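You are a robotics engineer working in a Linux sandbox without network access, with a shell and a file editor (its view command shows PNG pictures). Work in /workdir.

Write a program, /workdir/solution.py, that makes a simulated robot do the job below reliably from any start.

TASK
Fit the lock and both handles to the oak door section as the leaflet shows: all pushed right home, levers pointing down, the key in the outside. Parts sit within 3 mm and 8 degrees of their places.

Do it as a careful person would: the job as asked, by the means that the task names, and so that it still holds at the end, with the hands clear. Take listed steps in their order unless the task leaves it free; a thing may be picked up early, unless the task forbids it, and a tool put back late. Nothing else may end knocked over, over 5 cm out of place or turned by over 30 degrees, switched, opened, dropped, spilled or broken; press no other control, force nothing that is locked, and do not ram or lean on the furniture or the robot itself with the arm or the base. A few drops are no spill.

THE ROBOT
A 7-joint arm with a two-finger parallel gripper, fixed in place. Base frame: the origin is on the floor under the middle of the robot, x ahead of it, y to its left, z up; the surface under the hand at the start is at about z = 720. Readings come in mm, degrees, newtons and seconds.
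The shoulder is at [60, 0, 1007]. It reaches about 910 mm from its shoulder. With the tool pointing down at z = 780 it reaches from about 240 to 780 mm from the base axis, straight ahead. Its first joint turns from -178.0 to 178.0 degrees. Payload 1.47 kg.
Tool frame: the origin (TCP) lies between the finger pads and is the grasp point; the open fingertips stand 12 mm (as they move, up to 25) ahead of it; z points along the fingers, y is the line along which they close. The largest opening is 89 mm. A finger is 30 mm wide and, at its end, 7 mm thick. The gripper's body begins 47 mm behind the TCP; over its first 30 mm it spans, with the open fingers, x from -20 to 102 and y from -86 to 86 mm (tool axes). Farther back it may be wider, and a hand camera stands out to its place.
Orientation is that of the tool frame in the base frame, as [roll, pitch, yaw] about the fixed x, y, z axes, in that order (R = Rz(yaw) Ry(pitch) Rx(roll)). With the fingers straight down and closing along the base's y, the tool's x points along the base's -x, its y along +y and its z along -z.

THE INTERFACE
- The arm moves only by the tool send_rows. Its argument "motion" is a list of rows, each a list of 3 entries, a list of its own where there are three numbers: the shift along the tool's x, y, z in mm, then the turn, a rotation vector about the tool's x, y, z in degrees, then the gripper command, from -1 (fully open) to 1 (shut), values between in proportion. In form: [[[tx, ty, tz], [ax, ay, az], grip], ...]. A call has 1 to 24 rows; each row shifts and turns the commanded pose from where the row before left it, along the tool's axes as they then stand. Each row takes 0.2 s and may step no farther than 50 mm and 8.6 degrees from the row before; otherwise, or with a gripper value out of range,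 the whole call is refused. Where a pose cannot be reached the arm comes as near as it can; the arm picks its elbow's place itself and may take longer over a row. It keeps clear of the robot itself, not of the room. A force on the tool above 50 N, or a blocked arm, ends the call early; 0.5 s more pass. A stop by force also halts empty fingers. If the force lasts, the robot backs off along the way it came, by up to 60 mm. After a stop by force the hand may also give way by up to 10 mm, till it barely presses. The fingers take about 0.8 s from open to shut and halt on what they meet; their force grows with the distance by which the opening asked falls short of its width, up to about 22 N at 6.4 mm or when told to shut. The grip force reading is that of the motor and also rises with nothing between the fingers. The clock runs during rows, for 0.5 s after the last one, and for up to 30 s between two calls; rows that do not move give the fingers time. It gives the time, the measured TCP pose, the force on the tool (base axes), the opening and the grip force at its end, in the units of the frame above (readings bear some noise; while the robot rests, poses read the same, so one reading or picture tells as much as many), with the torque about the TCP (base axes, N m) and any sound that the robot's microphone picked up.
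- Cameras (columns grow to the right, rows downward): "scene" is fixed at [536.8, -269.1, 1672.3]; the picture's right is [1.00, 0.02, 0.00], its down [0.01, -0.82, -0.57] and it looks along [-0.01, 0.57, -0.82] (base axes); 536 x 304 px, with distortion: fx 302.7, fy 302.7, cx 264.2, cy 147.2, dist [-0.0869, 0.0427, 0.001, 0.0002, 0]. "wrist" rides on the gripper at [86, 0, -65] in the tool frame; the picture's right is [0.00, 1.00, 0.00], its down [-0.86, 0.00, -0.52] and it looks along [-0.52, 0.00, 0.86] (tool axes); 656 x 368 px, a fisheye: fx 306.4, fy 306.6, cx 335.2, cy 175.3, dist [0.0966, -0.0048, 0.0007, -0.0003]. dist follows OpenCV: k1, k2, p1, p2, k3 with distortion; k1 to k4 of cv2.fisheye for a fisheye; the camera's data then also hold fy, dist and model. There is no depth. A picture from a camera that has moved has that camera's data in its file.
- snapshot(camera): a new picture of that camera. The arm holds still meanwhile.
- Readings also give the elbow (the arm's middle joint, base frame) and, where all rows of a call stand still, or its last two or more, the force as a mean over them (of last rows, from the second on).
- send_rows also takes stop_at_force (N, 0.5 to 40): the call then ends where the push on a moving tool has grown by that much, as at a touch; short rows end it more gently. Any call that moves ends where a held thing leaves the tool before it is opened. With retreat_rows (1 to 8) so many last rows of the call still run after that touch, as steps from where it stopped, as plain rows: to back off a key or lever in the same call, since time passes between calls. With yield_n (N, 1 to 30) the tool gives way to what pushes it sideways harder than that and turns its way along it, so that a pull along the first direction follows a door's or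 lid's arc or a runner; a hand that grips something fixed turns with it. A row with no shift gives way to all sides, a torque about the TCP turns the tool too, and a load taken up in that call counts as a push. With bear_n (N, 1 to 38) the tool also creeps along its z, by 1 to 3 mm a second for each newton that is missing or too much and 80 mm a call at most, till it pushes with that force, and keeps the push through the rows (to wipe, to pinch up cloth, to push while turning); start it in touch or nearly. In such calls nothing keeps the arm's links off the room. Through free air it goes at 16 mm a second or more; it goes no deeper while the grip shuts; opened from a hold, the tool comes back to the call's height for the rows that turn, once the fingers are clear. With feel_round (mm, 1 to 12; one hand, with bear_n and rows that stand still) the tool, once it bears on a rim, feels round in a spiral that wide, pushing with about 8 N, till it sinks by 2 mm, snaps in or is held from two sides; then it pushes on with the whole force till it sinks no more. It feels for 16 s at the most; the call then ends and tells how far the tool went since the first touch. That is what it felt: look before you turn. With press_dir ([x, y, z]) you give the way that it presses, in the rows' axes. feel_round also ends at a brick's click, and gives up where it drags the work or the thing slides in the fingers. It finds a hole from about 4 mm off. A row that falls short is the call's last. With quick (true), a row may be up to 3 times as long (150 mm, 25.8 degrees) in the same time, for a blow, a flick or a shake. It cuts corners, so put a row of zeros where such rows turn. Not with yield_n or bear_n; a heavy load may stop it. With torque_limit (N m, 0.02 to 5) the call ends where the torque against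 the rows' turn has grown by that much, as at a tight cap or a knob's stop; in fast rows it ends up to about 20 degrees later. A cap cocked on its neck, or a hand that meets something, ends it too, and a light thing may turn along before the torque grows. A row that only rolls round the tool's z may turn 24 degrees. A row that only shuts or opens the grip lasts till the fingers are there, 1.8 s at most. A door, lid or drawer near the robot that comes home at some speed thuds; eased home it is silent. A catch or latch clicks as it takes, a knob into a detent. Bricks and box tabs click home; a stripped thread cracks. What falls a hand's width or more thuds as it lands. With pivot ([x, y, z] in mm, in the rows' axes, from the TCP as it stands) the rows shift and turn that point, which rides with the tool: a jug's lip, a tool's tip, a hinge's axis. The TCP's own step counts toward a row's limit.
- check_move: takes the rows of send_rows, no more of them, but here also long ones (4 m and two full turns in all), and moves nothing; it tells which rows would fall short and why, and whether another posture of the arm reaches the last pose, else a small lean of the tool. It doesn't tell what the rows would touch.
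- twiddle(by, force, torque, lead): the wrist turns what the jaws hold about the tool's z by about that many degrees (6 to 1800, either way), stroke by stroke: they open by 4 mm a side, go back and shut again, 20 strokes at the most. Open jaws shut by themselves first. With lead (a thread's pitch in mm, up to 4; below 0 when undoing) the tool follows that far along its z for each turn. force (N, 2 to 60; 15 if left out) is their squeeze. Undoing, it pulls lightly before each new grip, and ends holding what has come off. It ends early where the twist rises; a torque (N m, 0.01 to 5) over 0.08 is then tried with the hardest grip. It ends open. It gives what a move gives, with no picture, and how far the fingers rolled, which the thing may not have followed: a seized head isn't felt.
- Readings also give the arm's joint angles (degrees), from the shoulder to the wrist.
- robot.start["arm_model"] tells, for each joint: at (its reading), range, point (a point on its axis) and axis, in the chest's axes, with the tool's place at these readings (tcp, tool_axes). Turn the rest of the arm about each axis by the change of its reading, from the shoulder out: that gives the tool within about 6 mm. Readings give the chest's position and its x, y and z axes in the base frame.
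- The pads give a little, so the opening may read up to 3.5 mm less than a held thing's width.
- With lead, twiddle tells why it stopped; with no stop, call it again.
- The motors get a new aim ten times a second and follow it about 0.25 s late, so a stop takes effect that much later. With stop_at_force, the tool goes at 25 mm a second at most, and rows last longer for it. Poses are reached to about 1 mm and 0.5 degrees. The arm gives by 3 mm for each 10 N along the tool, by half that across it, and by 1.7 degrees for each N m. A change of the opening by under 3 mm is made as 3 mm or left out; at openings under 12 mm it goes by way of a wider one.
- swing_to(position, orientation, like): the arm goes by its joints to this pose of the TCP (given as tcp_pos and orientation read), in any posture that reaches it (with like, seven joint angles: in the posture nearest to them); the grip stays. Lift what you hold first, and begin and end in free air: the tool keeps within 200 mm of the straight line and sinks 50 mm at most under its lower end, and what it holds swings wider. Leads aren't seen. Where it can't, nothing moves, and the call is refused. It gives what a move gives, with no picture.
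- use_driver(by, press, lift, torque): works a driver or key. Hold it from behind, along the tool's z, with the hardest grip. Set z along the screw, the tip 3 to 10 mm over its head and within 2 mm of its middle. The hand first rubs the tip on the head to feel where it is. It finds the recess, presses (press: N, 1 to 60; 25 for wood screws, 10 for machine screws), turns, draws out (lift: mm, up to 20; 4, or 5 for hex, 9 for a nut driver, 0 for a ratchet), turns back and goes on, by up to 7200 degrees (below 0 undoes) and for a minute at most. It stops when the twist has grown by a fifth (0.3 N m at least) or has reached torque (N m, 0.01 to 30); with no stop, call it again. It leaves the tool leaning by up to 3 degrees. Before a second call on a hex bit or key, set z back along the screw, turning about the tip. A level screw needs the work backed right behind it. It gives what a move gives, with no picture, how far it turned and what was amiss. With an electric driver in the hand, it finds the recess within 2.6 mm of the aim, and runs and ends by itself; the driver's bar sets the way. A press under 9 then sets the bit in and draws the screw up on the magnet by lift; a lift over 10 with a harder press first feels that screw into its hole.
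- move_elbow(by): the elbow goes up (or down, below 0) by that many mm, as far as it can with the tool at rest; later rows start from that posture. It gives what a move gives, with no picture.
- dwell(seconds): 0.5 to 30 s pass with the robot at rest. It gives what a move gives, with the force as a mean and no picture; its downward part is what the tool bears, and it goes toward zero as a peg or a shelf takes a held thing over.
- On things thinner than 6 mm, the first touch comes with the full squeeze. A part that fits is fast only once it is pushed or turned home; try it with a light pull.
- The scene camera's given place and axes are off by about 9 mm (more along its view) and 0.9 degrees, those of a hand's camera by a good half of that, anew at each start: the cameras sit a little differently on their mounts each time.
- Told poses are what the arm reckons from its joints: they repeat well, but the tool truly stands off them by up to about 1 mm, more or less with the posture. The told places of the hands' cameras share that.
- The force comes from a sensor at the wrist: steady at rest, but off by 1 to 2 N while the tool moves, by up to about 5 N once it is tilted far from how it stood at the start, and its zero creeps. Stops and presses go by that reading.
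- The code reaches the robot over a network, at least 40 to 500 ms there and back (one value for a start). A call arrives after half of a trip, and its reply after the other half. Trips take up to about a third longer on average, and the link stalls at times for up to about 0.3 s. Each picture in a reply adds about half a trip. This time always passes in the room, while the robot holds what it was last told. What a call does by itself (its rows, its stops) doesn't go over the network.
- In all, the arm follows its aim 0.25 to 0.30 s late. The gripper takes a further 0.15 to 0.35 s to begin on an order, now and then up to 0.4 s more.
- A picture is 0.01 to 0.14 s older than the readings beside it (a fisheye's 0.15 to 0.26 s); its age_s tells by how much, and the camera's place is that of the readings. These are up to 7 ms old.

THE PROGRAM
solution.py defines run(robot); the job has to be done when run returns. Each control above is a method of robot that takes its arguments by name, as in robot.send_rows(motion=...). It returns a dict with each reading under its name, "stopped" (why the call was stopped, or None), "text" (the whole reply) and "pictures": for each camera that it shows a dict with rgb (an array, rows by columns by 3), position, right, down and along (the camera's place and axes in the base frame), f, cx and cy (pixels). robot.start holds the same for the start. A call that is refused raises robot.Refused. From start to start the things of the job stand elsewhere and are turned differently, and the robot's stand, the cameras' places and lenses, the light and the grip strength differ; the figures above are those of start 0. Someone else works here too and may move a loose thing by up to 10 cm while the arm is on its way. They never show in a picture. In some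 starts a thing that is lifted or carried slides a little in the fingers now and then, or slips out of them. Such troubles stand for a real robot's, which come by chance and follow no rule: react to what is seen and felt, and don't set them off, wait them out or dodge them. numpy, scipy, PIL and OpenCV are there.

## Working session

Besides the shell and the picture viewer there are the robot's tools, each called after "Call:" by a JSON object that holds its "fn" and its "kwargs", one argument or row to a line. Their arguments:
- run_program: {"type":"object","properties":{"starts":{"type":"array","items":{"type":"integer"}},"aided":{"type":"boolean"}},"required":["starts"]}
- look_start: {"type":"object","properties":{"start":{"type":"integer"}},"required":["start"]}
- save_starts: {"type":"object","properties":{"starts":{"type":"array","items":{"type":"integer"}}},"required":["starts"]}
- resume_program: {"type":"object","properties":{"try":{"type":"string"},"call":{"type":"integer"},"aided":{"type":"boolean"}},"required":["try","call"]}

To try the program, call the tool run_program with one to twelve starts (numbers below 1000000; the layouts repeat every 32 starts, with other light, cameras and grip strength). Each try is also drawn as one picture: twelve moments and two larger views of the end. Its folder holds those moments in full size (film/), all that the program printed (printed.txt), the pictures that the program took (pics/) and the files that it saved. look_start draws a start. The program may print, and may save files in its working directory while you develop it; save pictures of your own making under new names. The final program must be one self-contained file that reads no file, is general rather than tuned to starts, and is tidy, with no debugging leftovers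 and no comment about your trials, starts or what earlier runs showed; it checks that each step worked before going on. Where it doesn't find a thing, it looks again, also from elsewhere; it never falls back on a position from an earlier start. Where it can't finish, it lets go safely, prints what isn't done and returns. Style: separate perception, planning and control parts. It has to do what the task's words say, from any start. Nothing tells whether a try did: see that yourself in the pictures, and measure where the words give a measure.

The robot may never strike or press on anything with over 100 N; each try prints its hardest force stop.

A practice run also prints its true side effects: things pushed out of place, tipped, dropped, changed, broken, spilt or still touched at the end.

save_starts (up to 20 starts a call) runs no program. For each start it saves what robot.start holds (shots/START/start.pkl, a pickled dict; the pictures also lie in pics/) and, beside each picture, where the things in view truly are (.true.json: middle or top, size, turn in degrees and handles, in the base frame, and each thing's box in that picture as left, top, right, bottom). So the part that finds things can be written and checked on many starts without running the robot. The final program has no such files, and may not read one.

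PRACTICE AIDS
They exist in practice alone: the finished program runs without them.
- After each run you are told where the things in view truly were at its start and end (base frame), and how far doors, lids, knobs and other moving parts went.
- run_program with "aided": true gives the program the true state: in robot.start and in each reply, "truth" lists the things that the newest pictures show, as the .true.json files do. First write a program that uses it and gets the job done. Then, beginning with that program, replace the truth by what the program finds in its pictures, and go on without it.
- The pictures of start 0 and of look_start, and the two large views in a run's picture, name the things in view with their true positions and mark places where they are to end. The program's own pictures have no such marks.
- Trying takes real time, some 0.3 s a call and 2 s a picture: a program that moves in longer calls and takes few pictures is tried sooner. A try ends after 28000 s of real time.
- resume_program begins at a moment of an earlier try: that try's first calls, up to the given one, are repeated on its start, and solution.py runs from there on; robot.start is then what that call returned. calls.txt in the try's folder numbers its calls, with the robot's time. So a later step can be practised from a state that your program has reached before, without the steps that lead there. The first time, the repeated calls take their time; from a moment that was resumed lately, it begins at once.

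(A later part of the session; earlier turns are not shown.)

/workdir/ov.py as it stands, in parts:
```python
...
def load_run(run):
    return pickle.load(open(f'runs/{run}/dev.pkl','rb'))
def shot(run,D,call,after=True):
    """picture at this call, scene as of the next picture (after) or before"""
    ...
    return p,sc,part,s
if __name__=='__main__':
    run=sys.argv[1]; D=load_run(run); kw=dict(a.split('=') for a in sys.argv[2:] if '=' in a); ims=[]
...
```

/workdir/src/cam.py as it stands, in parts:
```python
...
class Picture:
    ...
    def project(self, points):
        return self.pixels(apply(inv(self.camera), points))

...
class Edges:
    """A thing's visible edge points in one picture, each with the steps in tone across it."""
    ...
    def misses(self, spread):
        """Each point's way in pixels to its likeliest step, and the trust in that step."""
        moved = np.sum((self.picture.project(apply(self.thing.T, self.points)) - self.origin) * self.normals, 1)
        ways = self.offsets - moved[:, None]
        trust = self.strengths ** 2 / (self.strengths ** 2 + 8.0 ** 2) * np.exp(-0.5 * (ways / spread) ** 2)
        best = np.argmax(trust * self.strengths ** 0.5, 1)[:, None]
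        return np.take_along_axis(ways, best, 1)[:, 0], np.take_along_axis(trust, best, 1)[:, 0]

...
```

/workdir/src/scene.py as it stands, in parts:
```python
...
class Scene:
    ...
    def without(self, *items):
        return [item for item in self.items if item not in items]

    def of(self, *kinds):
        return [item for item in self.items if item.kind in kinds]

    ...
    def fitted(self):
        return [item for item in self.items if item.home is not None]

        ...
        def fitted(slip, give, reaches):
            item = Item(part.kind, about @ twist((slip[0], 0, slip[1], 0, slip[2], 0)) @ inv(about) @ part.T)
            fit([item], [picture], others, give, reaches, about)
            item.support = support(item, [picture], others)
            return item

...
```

```bash
cd /workdir; grep -v "reg \|confirm" runs/$(ls runs | tail -1)/log.txt | cut -c1-230 | head -150
```

```text
[33] == lock at [101. 320.  51.] clock 0 cpu 1 wall 0
[43]  review 3 lock b 0.59 d1.3/0 leafle 0.51 d3.7/0 keyhol 0.61 d1.7/3 lock 0.58 d1.4/0 0s
[43]  plan HOME0 c1.2 take 1/-35 0.0 leave 0/7 1.2 sh11 0s
[56]  held 0.57 w22.0 [-0.3 -0.2 -0.6  0.   0.1 -0.2] err [-0.4 -0.9 -1.2] 0.1s
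[56]  picked F [-0.4 -0.1 -4.5]
[56]  carry HOME0 c1.2 take - leave 0/7 1.2 sh10
[58]  held 0.60 w22.0 [ 0.  -0.1  0.1  0.  -0.1  0.2] err [-0.4 -1.8 -0.9] 0.1s
[59]   lead 78.0 -> 78.1 F [-0.5  0.2 -4.5] off [0.1 0.5 0.2]
[60]  held 0.59 w22.0 [ 0.   0.   0.1  0.  -0.  -0. ] err [-0.8 -1.1 -0.9] 0.1s
[63]   lead 10.0 -> 65.4 F [-0.9  0.1 -4.7] off [-0.3  0.2  0. ]
[64]   lead 67.9 -> 68.9 F [-0.4 -0.1 -4.7] off [-0.3  0.2  0. ]
[65]  held 0.60 w21.5 [-0.  -0.  -0.1  0.  -0.  -0. ] err [-0.6 -1.2 -0.3] 0.1s
[67]   lead 56.9 -> 67.5 F [-0.9 -0.8 -3. ] off [-0.1  0.7  0. ]
[69]  held 0.61 w22.0 [ 0.1  0.   0.2  0.  -0.   0.1] err [-1.1 -1.7 -0.1] 0.1s
[71]   lead 58.0 -> 65.7 F [-0.6  0.1 -4.5] off [-0.6 -0.5  0.1]
[72]   lead 68.2 -> 69.6 F [-0.5 -0.1 -4.6] off [-0.6 -0.5  0.1]
[73]  held 0.59 w22.0 [-0.  0. -0.  0.  0. -0.] err [-1.4 -1.6 -0.6] 0.1s
[74]   lead 69.6 -> 68.7 F [-0.4  0.2 -4.7] off [-0.2 -0.9  0. ]
[75]   lead 57.6 -> 66.7 F [-1.6  0.7 -3.3] off [-0.2 -0.9  0. ]
[77]  held 0.59 w21.5 [ 0.2 -0.1  0.3  0.  -0.2 -0.1] err [-0.6 -1.2 -0.6] 0.1s
[81]   lead 10.0 -> 8.9 F [-0.4 -0.  -4.5] off [-0.7 -0.3 -0.2]
[85]  push lock 10
[98]  inspect 2  PROUD [] 0s
[98] == cylinder at [  20. -366.   31.] clock 255 cpu 4 wall 105
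[107]  review 3 cylind 0.62 d0.3/0 keyhol 0.53 d0.2/3 cylind 0.64 d0.5/1 spindl 0.65 d2.7/8 key 0.71 d1.7/2 0s
[107]  plan HOME0 c2.3 take 1/-47 0.5 leave 0/-78 1.5 sh12 3s
[120]  held 0.64 w32.8 [-0.1  0.5 -0.6  0.1  0.2 -0. ] err [-0.  -0.   0.7] 0.1s
[120]  picked F [-0.1  0.  -2. ]
[120]  carry HOME0 c1.6 take - leave 0/-78 1.6 sh11
[123]  held 0.64 w32.8 [-0.   0.3 -0.1  0.2 -0.7  0.1] err [-0.1 -0.   0.9] 0.1s
[124]   lead 59.0 -> 59.0 F [-0.1 -0.  -2.1] off [-0.5  0.3  0.3]
[125]  held 0.60 w32.8 [-0.1  0.   0.1  0.3  0.6  0.3] err [-0.2  0.  -0.2] 0.1s
[127]   lead 47.0 -> 47.9 F [-0.3  0.3 -2.1] off [-0.1  0.4 -0.3]
[129]   lead 11.0 -> 11.1 F [-0.2  0.2 -2. ] off [-0.1  0.4 -0.3]
[133]  push cylinder 10
[145]  inspect 2  PROUD [] 0s
[145] == spindle at [  95. -350.   26.] clock 364 cpu 8 wall 194
[153]  review 3 cylind 0.48 d0.8/0 spindl 0.52 d3.4/12 0s
[153]  plan HOME0 c2.0 take 25/-52 0.0 leave 0/-80 1.7 sh39 1s
[167]  held 0.38 w8.0 [ 0.2  0.3  0.4 -0.3 -0.  -0.6] err [-0.3  1.8 -2.4] 0.1s
[167]  picked F [-0.5  0.  -0.7]
[167]  carry HOME0 c1.8 take - leave 0/-79 1.8 sh39
[169]  held 0.38 w8.0 [ 0.4 -0.1  0.3 -0.1  0.  -0.3] err [-1.4  0.8 -2.3] 0.1s
[170]   lead 81.0 -> 80.7 F [-0.3 -0.  -0.8] off [-0.5  0.4 -0.1]
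[171]  held 0.35 w8.0 [ 0.1 -0.1  0.3  0.1  0.  -0.1] err [-0.9  1.5 -1.7] 0.1s
[174]   lead 39.0 -> 60.1 F [-0.1 -1.1 -0.9] off [ 0.   0.2 -0. ]
[176]  held 0.25 w8.0 [-0.  -0.1  0.1 -0.2 -0.  -0.1] err [-0.9  0.7 -1.4] 0.1s
[178]   lead 50.5 -> 60.3 F [ 0.4 -0.9 -0.9] off [-0.7  0.1  0.7]
[180]  held 0.24 w8.0 [-0.1 -0.1  0.2 -0.3 -0.   0. ] err [-0.2  1.5 -1.3] 0.1s
[182]   lead 50.5 -> 60.7 F [-0.1 -0.9 -0.4] off [0.6 0.3 0.7]
[184]  held 0.24 w8.0 [-0.  -0.2  0.2 -0.4 -0.   0. ] err [-0.4  0.8 -1.1] 0.1s
[186]   lead 51.0 -> 59.3 F [ 1.  -0.7 -0.8] off [ 0.4  0.6 -0.9]
[188]  held 0.26 w8.0 [-0.  -0.2  0.2 -0.5 -0.   0. ] err [ 0.4  0.6 -1.4] 0.1s
[190]   lead 49.6 -> 60.5 F [-0.2 -0.6 -0.5] off [ 1.6 -0.  -0.7]
[192]  held 0.25 w8.0 [ 0.  -0.2  0.2 -0.5  0.   0. ] err [ 0.2  1.  -1.2] 0.1s
[194]   lead 50.8 -> 60.9 F [-0.5 -0.8 -0.4] off [ 1.7  0.2 -0.1]
[196]  held 0.29 w8.0 [ 0.1 -0.1  0.1 -0.7 -0.   0. ] err [-0.2  0.4 -0.5] 0.1s
[198]   lead 51.3 -> 61.2 F [-0.2 -0.8 -0.7] off [ 0.3  0.2 -0.3]
[200]  held 0.30 w8.0 [ 0.  -0.1  0.1 -0.4 -0.   0. ] err [-0.   0.2 -0.8] 0.1s
[202]   lead 51.6 -> 60.8 F [ 0.  -0.8 -0.7] off [ 0.7 -0.  -0.2]
[204]  held 0.31 w8.0 [-0.  -0.5  0.   0.3 -0.  -0.1] err [ 0.5  0.3 -0.7] 0.1s
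[206]   lead 51.2 -> 61.8 F [-0.1 -0.7 -0.7] off [ 1.4  0.3 -0.4]
[208]  held 0.30 w8.0 [ 0.   0.1  0.2 -0.4 -0.   0. ] err [ 0.  -0.1  0.1] 0.1s
[210]   lead 52.2 -> 61.4 F [ 0.6 -0.7 -1.1] off [0.4 0.  1.5]
[211]   lead 63.9 -> 62.7 F [ 2.3  1.6 -2.9] off [0.4 0.  1.5]
[212]  held 0.28 w8.0 [-0.1 -0.5 -0.1  0.5  0.  -0.1] err [ 0.8 -0.6 -0.7] 0.1s
[213]   lead 62.7 -> 63.6 F [ 0.1  0.2 -2.1] off [1.5 0.2 1.1]
[214]   lead 50.7 -> 62.0 F [ 0.1 -0.8 -0.7] off [1.5 0.2 1.1]
[216]  held 0.28 w8.0 [ 0.1  0.3  0.2 -0.5 -0.   0.1] err [ 0.2 -0.2 -0.1] 0.1s
[219]   lead 39.0 -> 38.9 F [-0.6 -0.1 -3. ] off [ 1.6  0.1 -2. ]
[223]  push spindle 10
[237]  inspect 2  PROUD [] 0s
[237] == keyhole plate at [ 69. 230.  33.] clock 540 cpu 12 wall 366
[245]  review 3 lock b 0.59 d0.7/0 keyhol 0.55 d0.8/1 0s
[245]  plan HOME0 c1.8 take 1/-119 0.0 leave 0/-78 1.8 sh3 2s
[259]  held 0.57 w49.5 [-0.2  0.5 -0.1 -0.2 -0.2 -0.1] err [-0.4  0.7 -0.2] 0.1s
[259]  picked F [-0.5 -0.2 -0.9]
[259]  carry HOME0 c2.0 take - leave 1/-78 2.0 sh3
[262]  held 0.56 w49.5 [-0.1 -0.3  0.2 -0.6 -1.9  0. ] err [-0.1 -0.9 -0.3] 0.1s
[262]   anchor [ 0.1 -0.  -0.1]
[263]   lead 14.6 -> 14.7 F [-0.4 -0.1 -0.6] off [-0.3  0.  -1.1]
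[264]  held 0.57 w49.5 [-0.1  0.6 -0.2 -0.9 -0.9 -0. ] err [-1.6  0.5 -0.8] 0.1s
[264]   anchor [ 0.1  0.  -0.1]
[267]    stop: None F [-0.3 -0.3 -0.3] ['heard: thud']
[270]  push keyhole plate 10
[282]  inspect 2 keyhol0 0.18 [ -0.8 -19.2   0.5   5.9  -0.    2.1] PROUD ['keyhole plate'] 0s
[282]  push keyhole plate 12
[293]  inspect 2 keyhol0 0.19 [ -0.4 -18.5   0.1   6.8   0.2   1.7] PROUD ['keyhole plate'] 0s
[293]  push keyhole plate 25
[304]  inspect 2 keyhol0 0.20 [  0.2 -18.3   0.1   7.    0.2   1.3] PROUD ['keyhole plate'] 0s
[304]  push keyhole plate 38
[315]  inspect 2 keyhol0 0.17 [ -0.5 -18.7   0.4   6.4   0.2   1.6] PROUD ['keyhole plate'] 0s
[315] == keyhole plate at [  -5. -282.   33.] clock 723 cpu 17 wall 497
[322]  review 3 cylind 0.55 d1.4/0 keyhol 0.54 d0.9/1 key 0.73 d0.6/1 0s
[322]  plan HOME1 c1.8 take 1/126 0.0 leave 0/93 1.8 sh3 1s
[334]  held 0.61 w49.5 [ 0.1 -0.9  0.1 -0.2 -0.4  0.4] err [ 0.7 -0.5  0.7] 0.1s
[334]  picked F [-0.4 -0.2 -1. ]
[334]  carry HOME1 c1.9 take - leave 1/92 1.9 sh3
[336]  held 0.61 w49.5 [0.  0.4 0.2 0.6 0.8 0.2] err [ 0.8  0.3 -0.4] 0.1s
[336]   anchor [0.2 0.  0. ]
[337]   lead 14.6 -> 14.5 F [-0.2  0.1 -0.9] off [ 0.8 -0.2 -0.2]
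[338]  held 0.55 w49.5 [ 0.1 -0.1  0.1 -0.2  0.3  0. ] err [0.9 0.4 0.1] 0.1s
[338]   anchor [0.2 0.  0. ]
[344]  push keyhole plate 10
[356]  inspect 2 keyhol1 0.48 [ 0.4 -1.4  0.7  5.4 -1.4  1.3] PROUD ['keyhole plate'] 0s
[356]  push keyhole plate 12
[366]  inspect 2 keyhol1 0.48 [ 0.1 -1.4  0.7  5.7 -1.3  1.1] PROUD ['keyhole plate'] 0s
[366]  push keyhole plate 25
[376]  inspect 2 keyhol1 0.48 [ 0.4 -1.2  0.9  5.4 -1.4  1.3] PROUD [] 0s
[376] == rose at [-42. -90.  26.] clock 853 cpu 21 wall 602
[384]  review 3 lever 0.44 d2.2/1 rose 0.15 d0.8/7 GONE 0s
[391]  review 6 cylind 0.64 d0.5/0 key 0.67 d2.1/3 lever 0.47 d1.0/1 0s
[391]  found rose 0.64 [-61. -49.  10.] 4s
[391] SETBACK something is not where it was
[391] == rose at [-34.  90.  28.] clock 898 cpu 27 wall 634
[399]  review 3 lever 0.30 d4.0/5 rose 0.52 d3.4/3 0s
[399]  plan HOME1 c2.4 take 19/151 0.0 leave 18/94 1.8 sh4 2s
[411]  held 0.61 w50.5 [-0.   0.3 -0.2 -0.2  0.4 -0.2] err [-0.3 -0.2  0.1] 0.1s
[411]  picked F [ 0.1 -0.2 -1. ]
[411]  carry HOME1 c1.8 take - leave 18/95 1.7 sh3
[413]  held 0.58 w50.5 [ 0.1 -0.1 -0.1 -0.1 -0.1  0. ] err [ 0.3 -0.1  0.9] 0.1s
[414]   lead 37.0 -> 36.9 F [-0.  -0.1 -1. ] off [ 0.2 -0.4 -0.3]
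[415]  held 0.61 w50.5 [ 0.  -0.   0.2  0.6  0.2  0.1] err [-0.4  0.4  0.2] 0.1s
[418]   lead 3.0 -> 3.1 F [ 0.  -0.3 -1.2] off [0.3 0.2 0. ]
[422]  push rose 10
[434]  inspect 2 keyhol1 0.49 [ 0.3 -1.3  1.2  6.5 -1.6  1.5] rose1 0.65 [-0.1  0.1  0.2 -1.5 -0.  -0.1] PROUD ['keyhole plate'] 0s
[434]  push keyhole plate 12
[446]  inspect 2 keyhol1 0.48 [ 0.2 -1.2  0.9  5.4 -1.6  1.8] rose1 0.63 [-0.1 -0.1  0.4 -1.7 -0.3 -0.6] PROUD [] 0s
[446] == rose at [-61. -49.  10.] clock 1019 cpu 31 wall 716
[455]  review 3 lever 0.43 d0.6/1 rose 0.65 d1.2/3 0s
[455]  plan NONE 3s
[455] SETBACK there is no way to take the rose
[455] == rose at [-61. -50.  11.] clock 1047 cpu 35 wall 734
[465]  review 3 rose 0.60 d0.7/1 0s
[465]  plan NONE 3s
[465] SETBACK there is no way to take the rose
[465] == rose at [-61. -49.  11.] clock 1083 cpu 39 wall 755
[475]  review 3 rose 0.58 d0.7/2 0s
[475]  plan NONE 3s
[475] SETBACK there is no way to take the rose
[475] == rose at [-61. -49.  11.] clock 1118 cpu 43 wall 776
[485]  review 3 lever 0.47 d0.4/1 rose 0.67 d0.7/1 0s
[485]  plan NONE 3s
[485] SETBACK there is no way to take the rose
[485] == rose at [-61. -49.  11.] clock 1154 cpu 47 wall 797
[495]  review 3 rose 0.62 d1.1/4 0s
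[495]  plan NONE 3s
[495] SETBACK there is no way to take the rose
[495] == rose at [-61. -50.  11.] clock 1190 cpu 51 wall 818
[505]  review 3 lever 0.45 d0.4/0 rose 0.64 d1.6/1 0s
```

```bash
cd /workdir && export OMP_NUM_THREADS=1; cat > oz.py <<'EOF'
from ov import *
# zoomed crops round a kind: oz.py RUN KINDINDEX calls...
def zoom(p,things,centre,R,others,size=420,label='',plain=False):
    c=p.project(centre); r=R*p.focal[0]/np.linalg.norm(centre-p.eye); k=size/(2*r)
    A=np.array([[k,0,size/2-k*c[0]],[0,k,size/2-k*c[1]]])
    im=cv2.warpAffine(np.ascontiguousarray(p.rgb[:,:,::-1]),A,(size,size),flags=cv2.INTER_CUBIC)
    for t in [] if plain else things:
        e=Edges(p,t,list(things)+list(others),2)
        if len(e.points):
            for o,w in zip(e.origin,e.misses(1.0)[1]): cv2.circle(im,tuple((A@np.r_[o,1]*16).astype(int)),18,(0,255,0) if w>0.35 else (0,0,255),-1,cv2.LINE_AA,4)
    cv2.putText(im,str(label),(4,16),0,0.55,(0,255,255),2); return im
def grid(ims,n):
    ims=ims+[0*ims[0]]*(-len(ims)%n); cv2.imwrite('ov.png',np.vstack([np.hstack(ims[i:i+n]) for i in range(0,len(ims),n)]))
if __name__=='__main__':
    run=sys.argv[1]; D=load_run(run); kind=globals()[sys.argv[2]]; kw=dict(a.split('=') for a in sys.argv[3:] if '=' in a); ims=[]
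    calls=[s['call'] for s in D['shots']]; want=[]
    for a in sys.argv[3:]:
        if '-' in a and '=' not in a: lo,hi=map(int,a.split('-')); want+=[c for c in calls if lo<=c<=hi]
        elif '=' not in a: want.append(int(a))
    for c in want:
        p,sc,part,s=shot(run,D,c,kw.get('after','1')=='1')
        if 'scene' in kw: sc=shot(run,D,int(kw['scene']),False)[1]
        it=part if part is not None and part.kind is kind else min(sc.of(kind),key=lambda i:np.linalg.norm(p.project(i.centre)-p.centre)+np.linalg.norm(i.centre-p.eye))
        for plain in ([True,False] if 'both' in kw else ['plain' in kw]):
            ims.append(zoom(p,[it]+([sc.door]+[f for f in sc.fitted() if f is not it] if 'door' in kw else []),it.centre+eval(kw.get('off','0')),float(kw.get('R',it.shape.radius*1.3)),sc.without(it),int(kw.get('size',420)),c,plain))
    grid(ims,int(kw.get('cols',3)))
EOF
python3 oz.py 023_start0 SPINDLE 146-169 size=380 cols=4
```

```text
(no output)
```

View /workdir/ov.png

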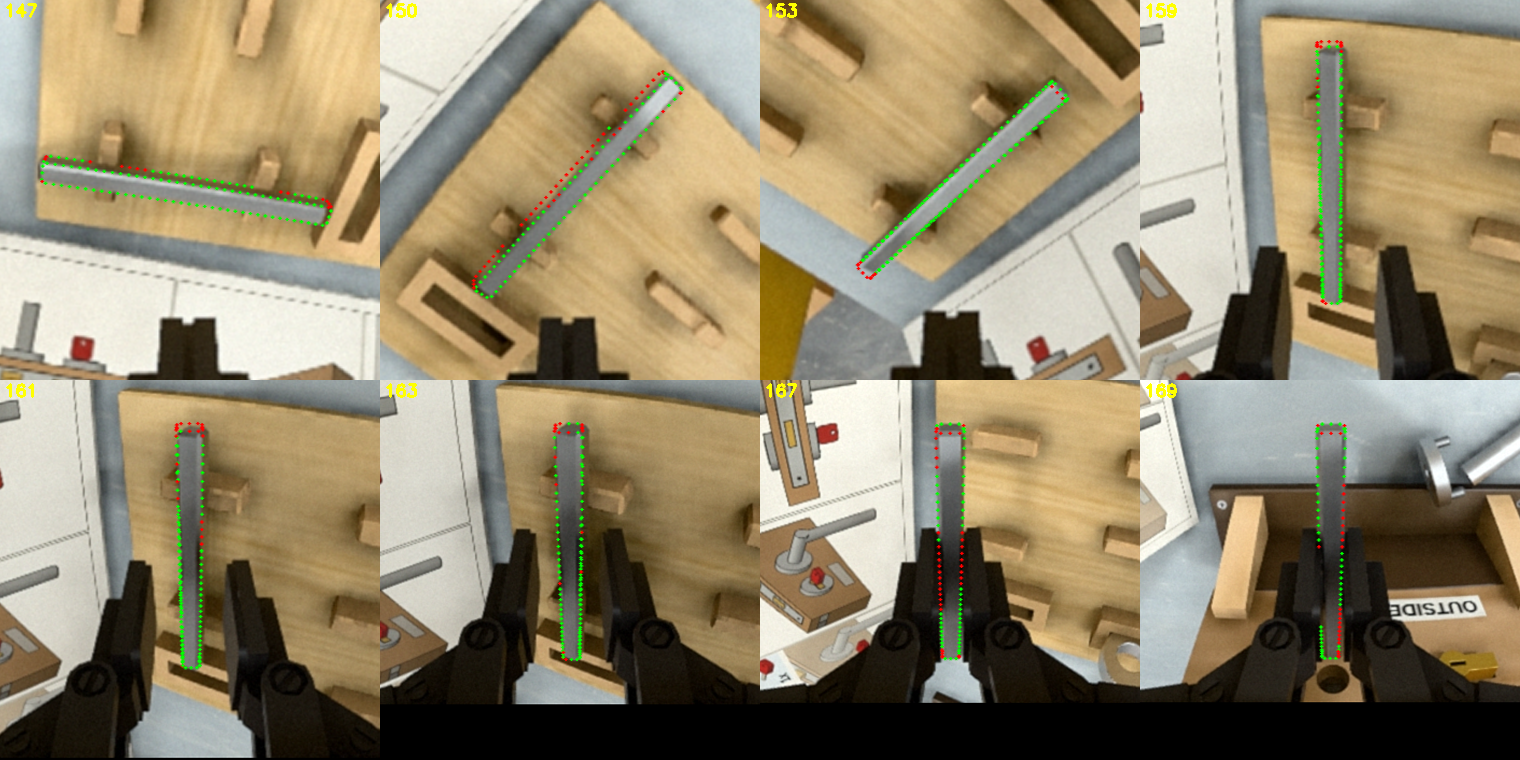

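```bash
cd /workdir && ls && wc -l src/*.py && cat src/geo.py src/shape.py src/models.py
```

```text
build.py
cal0.pkl
cal1.pkl
corr0.npy
dev.py
door0.npy
e1.py
lab.py
mont.py
mount0.npy
o1.txt
o2.txt
ov.png
ov.py
oz.py
pics
pm.py
rect.py
runs
shots
show.py
solution.py
src
start0
t1.py
t10.py
t11.py
t12.py
t13.py
t2.py
t20.py
t21.py
t22.py
t23.py
t24.py
t25.py
t26.py
t27.py
t28.py
t29.py
t3.py
t30.py
t31.py
t32.py
t33.py
t34.py
t35.py
t36.py
t37.py
t38.py
t39.py
t4.py
t5.py
t6.py
t7.py
t8.py
t9.py
v
    59 src/arm.py
   159 src/cam.py
    89 src/debug.py
   110 src/fit.py
    80 src/geo.py
   119 src/grips.py
   254 src/job.py
    60 src/kin.py
    63 src/kinds.py
   149 src/models.py
   100 src/old_cam.py
    34 src/old_fit.py
   116 src/old_grips.py
   253 src/old_plan.py
   122 src/old_shape.py
   340 src/plan.py
   264 src/scene.py
   184 src/shape.py
    46 src/x0.py
    28 src/x1.py
    29 src/x2.py
    27 src/x3.py
    28 src/x4.py
    17 src/x5.py
    17 src/x6.py
    18 src/x7.py
    22 src/x8.py
    22 src/x9.py
    74 src/xarm.py
    34 src/xs.py
  2917 total
import itertools
from collections import Counter
from functools import cached_property, lru_cache

import cv2
import numpy as np
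from scipy.spatial.distance import cdist
from scipy.spatial.transform import Rotation

# =============================================================================
# Geometry: poses are 4x4 matrices, lengths are mm, angles are degrees
# =============================================================================

X, Y, Z = np.eye(3)


def unit(v):
    v = np.asarray(v, float)
    return v / np.maximum(np.linalg.norm(v, axis=-1, keepdims=True), 1e-12)


def pose(rotation=np.eye(3), position=(0, 0, 0)):
    T = np.zeros((4, 4))
    T[:3, :3], T[:3, 3], T[3, 3] = rotation, position, 1
    return T


def shift(x, y=None, z=None):
    return pose(position=x if y is None else (x, y, z))


def turn(axis, angle):
    return pose(cv2.Rodrigues(np.radians(angle) * np.asarray(axis, float))[0])


def twist(step):
    """The pose given by a shift and a rotation vector."""
    return pose(cv2.Rodrigues(np.radians(np.asarray(step[3:6], float)))[0], step[:3])


def untwist(T):
    return np.r_[T[:3, 3], Rotation.from_matrix(T[:3, :3]).as_rotvec(degrees=True)]


def inv(T):
    return pose(T[:3, :3].T, -T[:3, :3].T @ T[:3, 3])


def apply(T, points):
    return np.asarray(points, float) @ T[:3, :3].T + T[:3, 3]


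def frame(position, x, z):
    """The pose with this z axis whose x axis lies as near to x as it can."""
    z = unit(z)
    y = unit(np.cross(z, x))
    return pose(np.c_[np.cross(y, z), y, z], position)


def gap_between(A, B):
    """Distance and angle between two poses."""
    step = untwist(inv(A) @ B)
    return np.linalg.norm(step[:3]), np.linalg.norm(step[3:])


def blend(A, B, share):
    return A @ twist(untwist(inv(A) @ B) * share)


def heading(v):
    return np.degrees(np.arctan2(v[1], v[0]))


def level(angle):
    """The level unit vector with this heading."""
    return np.array([np.cos(np.radians(angle)), np.sin(np.radians(angle)), 0.0])


def wrap(angle):
    return (angle + 180.0) % 360.0 - 180.0
# =============================================================================
# Shapes: convex solids, with the edges that a camera sees on them
# =============================================================================

ALONG_X = pose(np.c_[Y, Z, X])      # a sketch in (y, z), drawn out along x
ALONG_Y = pose(np.c_[X, Z, Y])      # a sketch in (x, z), drawn out along y
ALONG_Z = np.eye(4)                 # a sketch in (x, y), drawn out along z
GREY, YELLOW, RED = range(3)        # kinds of colour; oak and brass count as yellow
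VIEW_DIRECTIONS = np.array([np.sqrt(1 - z * z) * level(137.5 * k) + z * Z
                            for k, z in enumerate(np.linspace(-0.995, 0.995, 200))])


def rectangle(a0, a1, b0, b1):
    return np.array([[a0, b0], [a1, b0], [a1, b1], [a0, b1]], float)


def arc(centre, radius, start=0.0, end=360.0, count=25):
    angles = np.radians(np.linspace(start, end, count))
    return np.array(centre) + radius * np.c_[np.cos(angles), np.sin(angles)]


def lift(sketch, height, plane):
    return apply(plane, np.c_[sketch, np.full(len(sketch), float(height))])


def dotted(corners, spacing):
    """Evenly spaced points on a line through these corners, and its tangents there."""
    steps = np.diff(corners, axis=0)
    run = np.r_[0, np.cumsum(np.linalg.norm(steps, axis=1))]
    count = max(1, round(run[-1] / spacing))
    at = (np.arange(count) + 0.5) / count * run[-1]
    piece = np.searchsorted(run, at) - 1
    tangents = unit(steps[piece])
    return corners[piece] + tangents * (at - run[piece])[:, None], tangents


class Solid:
    """A convex outline drawn out from low to high."""

    def __init__(self, sketch, low, high, plane):
        sides = unit(np.roll(sketch, -1, 0) - sketch) @ np.array([[0.0, -1], [1, 0]])
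        sides *= np.sign(np.sum(sides * (sketch - sketch.mean(0)), 1))[:, None]
        bottom, top = lift(sketch, low, plane), lift(sketch, high, plane)
        self.normals = np.r_[np.c_[sides, np.zeros(len(sides))], [-Z, Z]] @ plane[:3, :3].T
        self.offsets = -np.sum(self.normals * np.r_[bottom, bottom[:1], top[:1]], 1)
        self.corners = np.r_[bottom, top]
        self.centre = self.corners.mean(0)
        self.radius = np.linalg.norm(self.corners - self.centre, axis=1).max()
        self.edges = [np.array(ends) for k in range(len(sketch))
                      for ends in ((bottom[k - 1], bottom[k]), (top[k - 1], top[k]), (bottom[k], top[k]))]

    @cached_property
    def outline(self):
        spacing = np.clip(self.radius / 8, 4, 10)
        return np.concatenate([self.corners] + [dotted(ends, spacing)[0] for ends in self.edges])

    def distance(self, points):
        """How far the points are from it at least; below zero inside."""
        return (self.normals @ points.T + self.offsets[:, None]).max(0)

    def hides(self, eye, rays, slack=0.25):
        """Which of the rays from the eye pass through it before they end."""
        rate = self.normals @ rays.T
        with np.errstate(divide="ignore", invalid="ignore"):
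            at = -(self.normals @ eye + self.offsets + slack)[:, None] / rate
        return np.where(rate < 0, at, 0).max(0) < np.where(rate >= 0, at, 1).min(0)


class Shape:
    """Solids, and sample points on the edges that show in pictures."""

    def __init__(self, spacing=5.0):
        self.spacing, self.solids, self.rods, self.templates = spacing, [], [], {}
        self.points, self.tangents, self.probes = np.zeros((3, 0, 3))
        self.colours = np.zeros(0, int)

    def tint(self, colour, start, end, count=8):
        """A row of points that show this colour from any side."""
        self.probes, self.colours = np.r_[self.probes, np.linspace(start, end, count)], np.r_[self.colours, [colour] * count]
        return self

    def line(self, corners, spacing=None):
        points, tangents = dotted(np.array(corners, float), spacing or self.spacing)
        self.points, self.tangents = np.r_[self.points, points], np.r_[self.tangents, tangents]
        return self

    def mark(self, sketch, height, plane=ALONG_Z, spacing=None):
        """A closed outline on a face."""
        return self.line(lift(np.r_[sketch, sketch[:1]], height, plane), spacing)

    def prism(self, sketch, low, high, plane=ALONG_Z, edges=True):
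        self.solids.append(Solid(np.array(sketch, float), *sorted((low, high)), plane))
        for ends in self.solids[-1].edges if edges else ():
            self.line(ends)
        return self

    def box(self, x0, x1, y0, y1, z0, z1, edges=True):
        return self.prism(rectangle(x0, x1, y0, y1), z0, z1, edges=edges)

    def rod(self, centre, radius, low, high, plane, rims=(True, True)):
        """A round rod; where its sides show depends on the view."""
        self.prism(arc(centre, radius, count=17)[:-1], low, high, plane, edges=False)
        for height in itertools.compress((low, high), rims):
            self.mark(arc(centre, radius, count=49), height, plane)
        self.rods.append((plane @ shift(*centre, 0), radius, low, high))
        return self

    @cached_property
    def outline(self):
        return np.concatenate([solid.outline for solid in self.solids])

    @cached_property
    def centre(self):
        return (self.outline.min(0) + self.outline.max(0)) / 2

    @cached_property
    def radius(self):
        return np.linalg.norm(self.outline - self.centre, axis=1).max()

    @cached_property
    def spheres(self):
        return np.array([[*solid.centre, solid.radius] for solid in self.solids])

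    def edges(self, eye):
        """Edge points and their tangents for an eye at this place."""
        points, tangents = [self.points], [self.tangents]
        for plane, radius, low, high in self.rods:
            local = apply(inv(plane), eye)
            spread = np.degrees(np.arccos(min(1.0, radius / max(np.hypot(*local[:2]), 1e-6))))
            for side in (-spread, spread):
                ends = apply(plane, radius * level(heading(local) + side) + np.outer((low, high), Z))
                on_side, along = dotted(ends, self.spacing)
                points.append(on_side)
                tangents.append(along)
        return np.concatenate(points), np.concatenate(tangents)

    def template(self, view, count=64):
        """A fixed number of the edge points that show from one of the VIEW_DIRECTIONS, with their tangents."""
        if view not in self.templates:
            eye = self.centre + 400 * VIEW_DIRECTIONS[view]
            points, tangents = self.edges(eye)
            shown = np.flatnonzero(~self.hides(eye, points) & (np.abs(tangents @ VIEW_DIRECTIONS[view]) < 0.9))
            self.templates[view] = np.stack([points, tangents])[:, shown[np.linspace(0, len(shown) - 1, count).astype(int)]]
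        return self.templates[view]

    def hides(self, eye, points):
        """Which of the points lie behind a solid, seen from the eye."""
        hidden, rays = np.zeros(len(points), bool), points - eye
        towards = self.spheres[:, :3] - eye
        near = (unit(rays) @ towards.T) ** 2 > (towards ** 2).sum(1) - self.spheres[:, 3] ** 2
        for k in np.flatnonzero(near.any(0)):
            hidden[near[:, k]] |= self.solids[k].hides(eye, rays[near[:, k]])
        return hidden

    def distance(self, points, limit):
        """How near the points come to the solids, if nearer than limit."""
        points = points[np.linalg.norm(points - self.centre, axis=1) < self.radius + limit]
        near = cdist(points, self.spheres[:, :3]) < self.spheres[:, 3] + max(limit, 0)
        return min([limit] + [self.solids[k].distance(points[near[:, k]]).min() for k in np.flatnonzero(near.any(0))])


class Thing:
    """A shape at a pose."""

    def __init__(self, shape, T):
        self.shape, self.T = shape, T

    @property
    def centre(self):
        return apply(self.T, self.shape.centre)

    def hides(self, eye, points):
        local = inv(self.T)
        return self.shape.hides(apply(local, eye), apply(local, points))

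    def distance(self, points, limit):
        return self.shape.distance(apply(inv(self.T), points), limit)

    def clearance(self, other, limit):
        """The gap to another thing, if less than limit; below zero where they overlap."""
        if np.linalg.norm(self.centre - other.centre) > self.shape.radius + other.shape.radius + limit:
            return limit
        limit = self.distance(apply(other.T, other.shape.outline), limit)
        return other.distance(apply(self.T, self.shape.outline), limit)
# =============================================================================
# Models of the hand and of the things on the bench
# =============================================================================

FULL_OPENING = 88.8
BOARD_THICKNESS = 8.6
DOOR_HEIGHT = 190.0                 # from the bench to the door's upper edge


def fingertip(opening):
    """How far the fingertips stand ahead of the TCP; they swing on an arc."""
    return np.sqrt(55.0 ** 2 - (opening / 2 - 9) ** 2) - 30


def add_fingers(shape, opening):
    tip, pad = fingertip(opening), opening / 2
    for side in (-1, 1):
        shape.box(-15, 15, side * pad, side * (pad + 7.5), tip - 42, tip, edges=False)
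        shape.box(-10.5, 10.5, side * (pad + 3), side * (pad + 13), tip - 42, tip - 11, edges=False)
        link = np.array([[pad + 3, tip - 44], [pad + 21, tip - 38], [pad + 50, tip - 68], [pad + 50, tip - 88], [10, -85]])
        shape.prism(link * (side, 1), -15, 15, ALONG_X, edges=False)
    return shape


@lru_cache(maxsize=None)
def fingers_shape(opening):
    return add_fingers(Shape(), opening)


@lru_cache(maxsize=None)
def hand_shape(opening):
    """The whole hand; all but the fingers is some mm oversize."""
    shape = add_fingers(Shape(), opening)
    shape.box(-25, 25, -57, 57, -85, -44, edges=False).box(-42, 42, -54, 54, -160, -80, edges=False)
    shape.box(-63, -30, -30, 30, -130, -80, edges=False)
    shape.prism(arc((0, 0), 48, count=9)[:-1], -300, -160, edges=False)
    return shape.prism([[30, -142], [121, -113], [121, -57], [67, -57], [30, -112]], -20, 20, ALONG_Y, edges=False)


def keyhole(centre, radius, end, half):
    """The profile of a lock cylinder, its stem towards -x."""
    neck = np.degrees(np.arcsin(half / radius))
    return np.r_[arc(centre, radius, neck - 180, 180 - neck, 33), [[end, centre[1] + half], [end, centre[1] - half]]]


def door_shape():
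    """Origin on the upper edge; x towards the spindle's end, y from the outside to the inside."""
    shape = Shape(5).tint(YELLOW, (-110, 0, -20), (110, 0, -20), 16)
    shape.box(-119.7, 119.7, -22.1, 22.1, -115.2, 0).box(-120, 120, -22, 22, -180, -115, edges=False)
    shape.box(-135, 135, -64.8, 64.8, -DOOR_HEIGHT, -179.5).mark(rectangle(-95.5, 95.5, -11.2, 11.2), 0)
    for side in (-1, 1):
        for outline in (arc((36, -50), 8.7), arc((17, -50), 3.25), arc((55, -50), 3.25), keyhole((-30, -50), 9.2, -55.3, 5.75)):
            shape.mark(outline, side * 22.1, ALONG_Y, 2.5)
        shape.mark(rectangle(-65.3, 5.3, -106.5, -88), side * 22.1, ALONG_Y)
        gusset = np.array([[22.1, -89.9], [31.9, -89.9], [60.5, -179.5], [22.1, -179.5]]) * (side, 1)
        shape.prism(gusset, 89.7, 112.2, ALONG_X).prism(gusset, -112.2, -89.7, ALONG_X)
    return shape


def board_shape(row):
    """A parts board with a lever block and two disc slots in a row at this y; origin on its top."""
    shape = Shape(5).tint(YELLOW, (-140, 0, 0), (140, 0, 0)).tint(YELLOW, (-60, -80, 0), (-60, 80, 0))
    shape.box(-154.8, 154.8, -89.9, 89.9, -BOARD_THICKNESS, 0).box(-124.8, -85.1, row - 19.8, row + 19.8, 0, 56.5)
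    shape.mark(arc((-105, row), 10.3, 22.5, 382.5, 9), 56.5, spacing=2.5)
    for x in (20, 110):
        shape.box(x - 30.1, x + 30.1, row - 13.2, row + 13.2, 0, 12.2).mark(rectangle(x - 21.9, x + 21.9, row - 5.2, row + 5.2), 12.2)
    return shape


def lock_board_shape():
    return board_shape(-45).box(-49.7, 109.9, 33.8, 66.8, 0, 28).mark(rectangle(-40.8, 101, 42.2, 58.4), 28)


def cylinder_board_shape():
    shape = board_shape(45).box(-44, -26, -56, -28, 0, 14.5, edges=False)
    for x0, x1, y in ((19, 61, -60), (19, 61, -20), (98, 128, -60), (98, 128, 0)):
        shape.box(x0, x1, y - 4, y + 4, 0, 17.5, edges=False)
    return shape


def leaflet_shape(depth, height):
    """A leaflet on its stand; origin on the bench, the printed side towards -y."""
    foot, top = -depth / 2, depth / 2 - 37
    shape = Shape(8).tint(GREY, (-200, 0, 1), (200, 0, 1))
    shape.prism([[foot, 0], [top, height], [top + 3, height - 2], [foot + 4, 0]], -210, 210, ALONG_X, edges=False)
    shape.box(-210, 210, foot, -foot, 0, 1.5, edges=False)
    shape.line([[-210, foot, 2], [-210, top, height], [210, top, height], [210, foot, 2], [-210, foot, 2]])
    shape.line([[-210, foot + 6, 2], [-210, -foot, 2], [210, -foot, 2], [210, foot + 6, 2]])
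    rib = [[-foot - 10, 2], [foot + 0.72 * (top - foot) + 4, 0.72 * height], [foot + 5, 2]]
    for x in (-126, 126):
        shape.prism(rib, x - 1, x + 1, ALONG_X, edges=False).line(lift(np.array(rib[:2]), x, ALONG_X))
    return shape


def lock_shape():
    """Origin on the middle of the faceplate, the latch towards +x."""
    shape = Shape(4).tint(GREY, (-76, 0, -1), (-46, 0, -1), 5).tint(GREY, (4, 0, -1), (22, 0, -1), 5).tint(GREY, (66, 0, -1), (76, 0, -1), 2)
    shape.tint(YELLOW, (38, 1, 5), (50, 1, 5), 6).box(-94.7, 94.7, -11, 11, -2.5, 0).box(-69.8, 69.8, -6.5, 6.5, -74, -2.5)
    shape.prism([[-6.3, 0], [6.3, 0], [6.3, 12.7], [2.5, 12.7]], 32, 56.2, ALONG_X).mark(rectangle(-38, -4.3, -4.9, 4.9), 0)
    return shape.mark(arc((-83.2, 0), 2.2), 0, spacing=2).mark(arc((83.2, 0), 2.2), 0, spacing=2)


def cylinder_shape():
    """Origin in the middle of the round part, the stem towards -x."""
    shape = Shape(2).tint(YELLOW, (-12, -25, 0), (-12, 25, 0), 16)
    shape.rod((0, 0), 8.27, -32.8, 32.8, ALONG_Y).box(-24.6, -6.7, -32.8, 32.8, -4.87, 4.87)
    for side in (-1, 1):
        shape.line(lift(arc((0, 0), 8.27, -140, 140), side * 4.7, ALONG_Y))
        shape.mark(rectangle(-6.25, 2.3, -1.1, 1.1), side * 32.8, ALONG_Y, 1)
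    return shape


def spindle_shape():
    return Shape(3).tint(GREY, (0, -48, 0), (0, 48, 0), 12).box(-3.9, 3.9, -54.9, 54.9, -3.9, 3.9)


def plate_shape():
    shape = Shape(2.5).tint(GREY, (-12, 0, 15), (12, 0, 15), 6).tint(GREY, (-12, 0, -15), (12, 0, -15), 6)
    shape.rod((0, 0), 24.7, -4.8, 4.8, ALONG_Y)
    for y in (-4.8, 4.8):
        shape.mark(keyhole((7.6, 0), 9.45, -17, 6), y, ALONG_Y)
    return shape


def rose_shape():
    """Origin on the face that meets the door, the pegs towards +y."""
    shape = Shape(2.5).tint(GREY, (-12, -5, 15), (12, -5, 15), 6).tint(GREY, (-12, -5, -15), (12, -5, -15), 6)
    shape.rod((0, 0), 24.7, -9.8, 0, ALONG_Y)
    for x in (-19.2, 19.2):
        shape.rod((x, 0), 2.75, 0, 12.4, ALONG_Y)
    return shape.mark(arc((0, 0), 7.1), 0, ALONG_Y).mark(arc((0, 0), 7.1), -9.8, ALONG_Y)


def lever_shape():
    """Origin at the socket's mouth, which faces +y; the grip points along -z."""
    shape = Shape(3).tint(GREY, (0, -6, 0), (0, -50, 0), 5).tint(GREY, (0, -46.6, -12), (0, -46.6, -108), 10)
    shape.rod((0, 0), 9.3, -58.3, 0, ALONG_Y).rod((0, -46.6), 9.1, -114.5, -9.3, ALONG_Z, (True, False))
    return shape.mark(rectangle(-4.4, 4.4, -4.4, 4.4), 0, ALONG_Y, 2)


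def key_shape():
    """Origin at the shoulder, the blade towards +y."""
    corners = (((7, -5.5), 0), ((-7, -5.5), 90), ((-7, -21.4), 180), ((7, -21.4), 270))
    bow = np.concatenate([arc(centre, 5.45, angle, angle + 90, 4) for centre, angle in corners])
    shape = Shape(2).tint(RED, (-7, -6, 0), (-7, -21, 0)).tint(RED, (7, -6, 0), (7, -21, 0)).prism(bow, -3.9, 3.9, edges=False)
    for z in (-3.9, 3.9):
        shape.mark(bow, z).mark(arc((0, -19.7), 2.1), z)
    shape.box(-4.3, 4.4, 0, 25.4, -1, 1, edges=False).line([[4.5, 0, 0], [4.5, 4, 0]])
    return shape.line([[-4.3, 0, 0], [-4.3, 22.4, 0], [0, 25.4, 0]])
```

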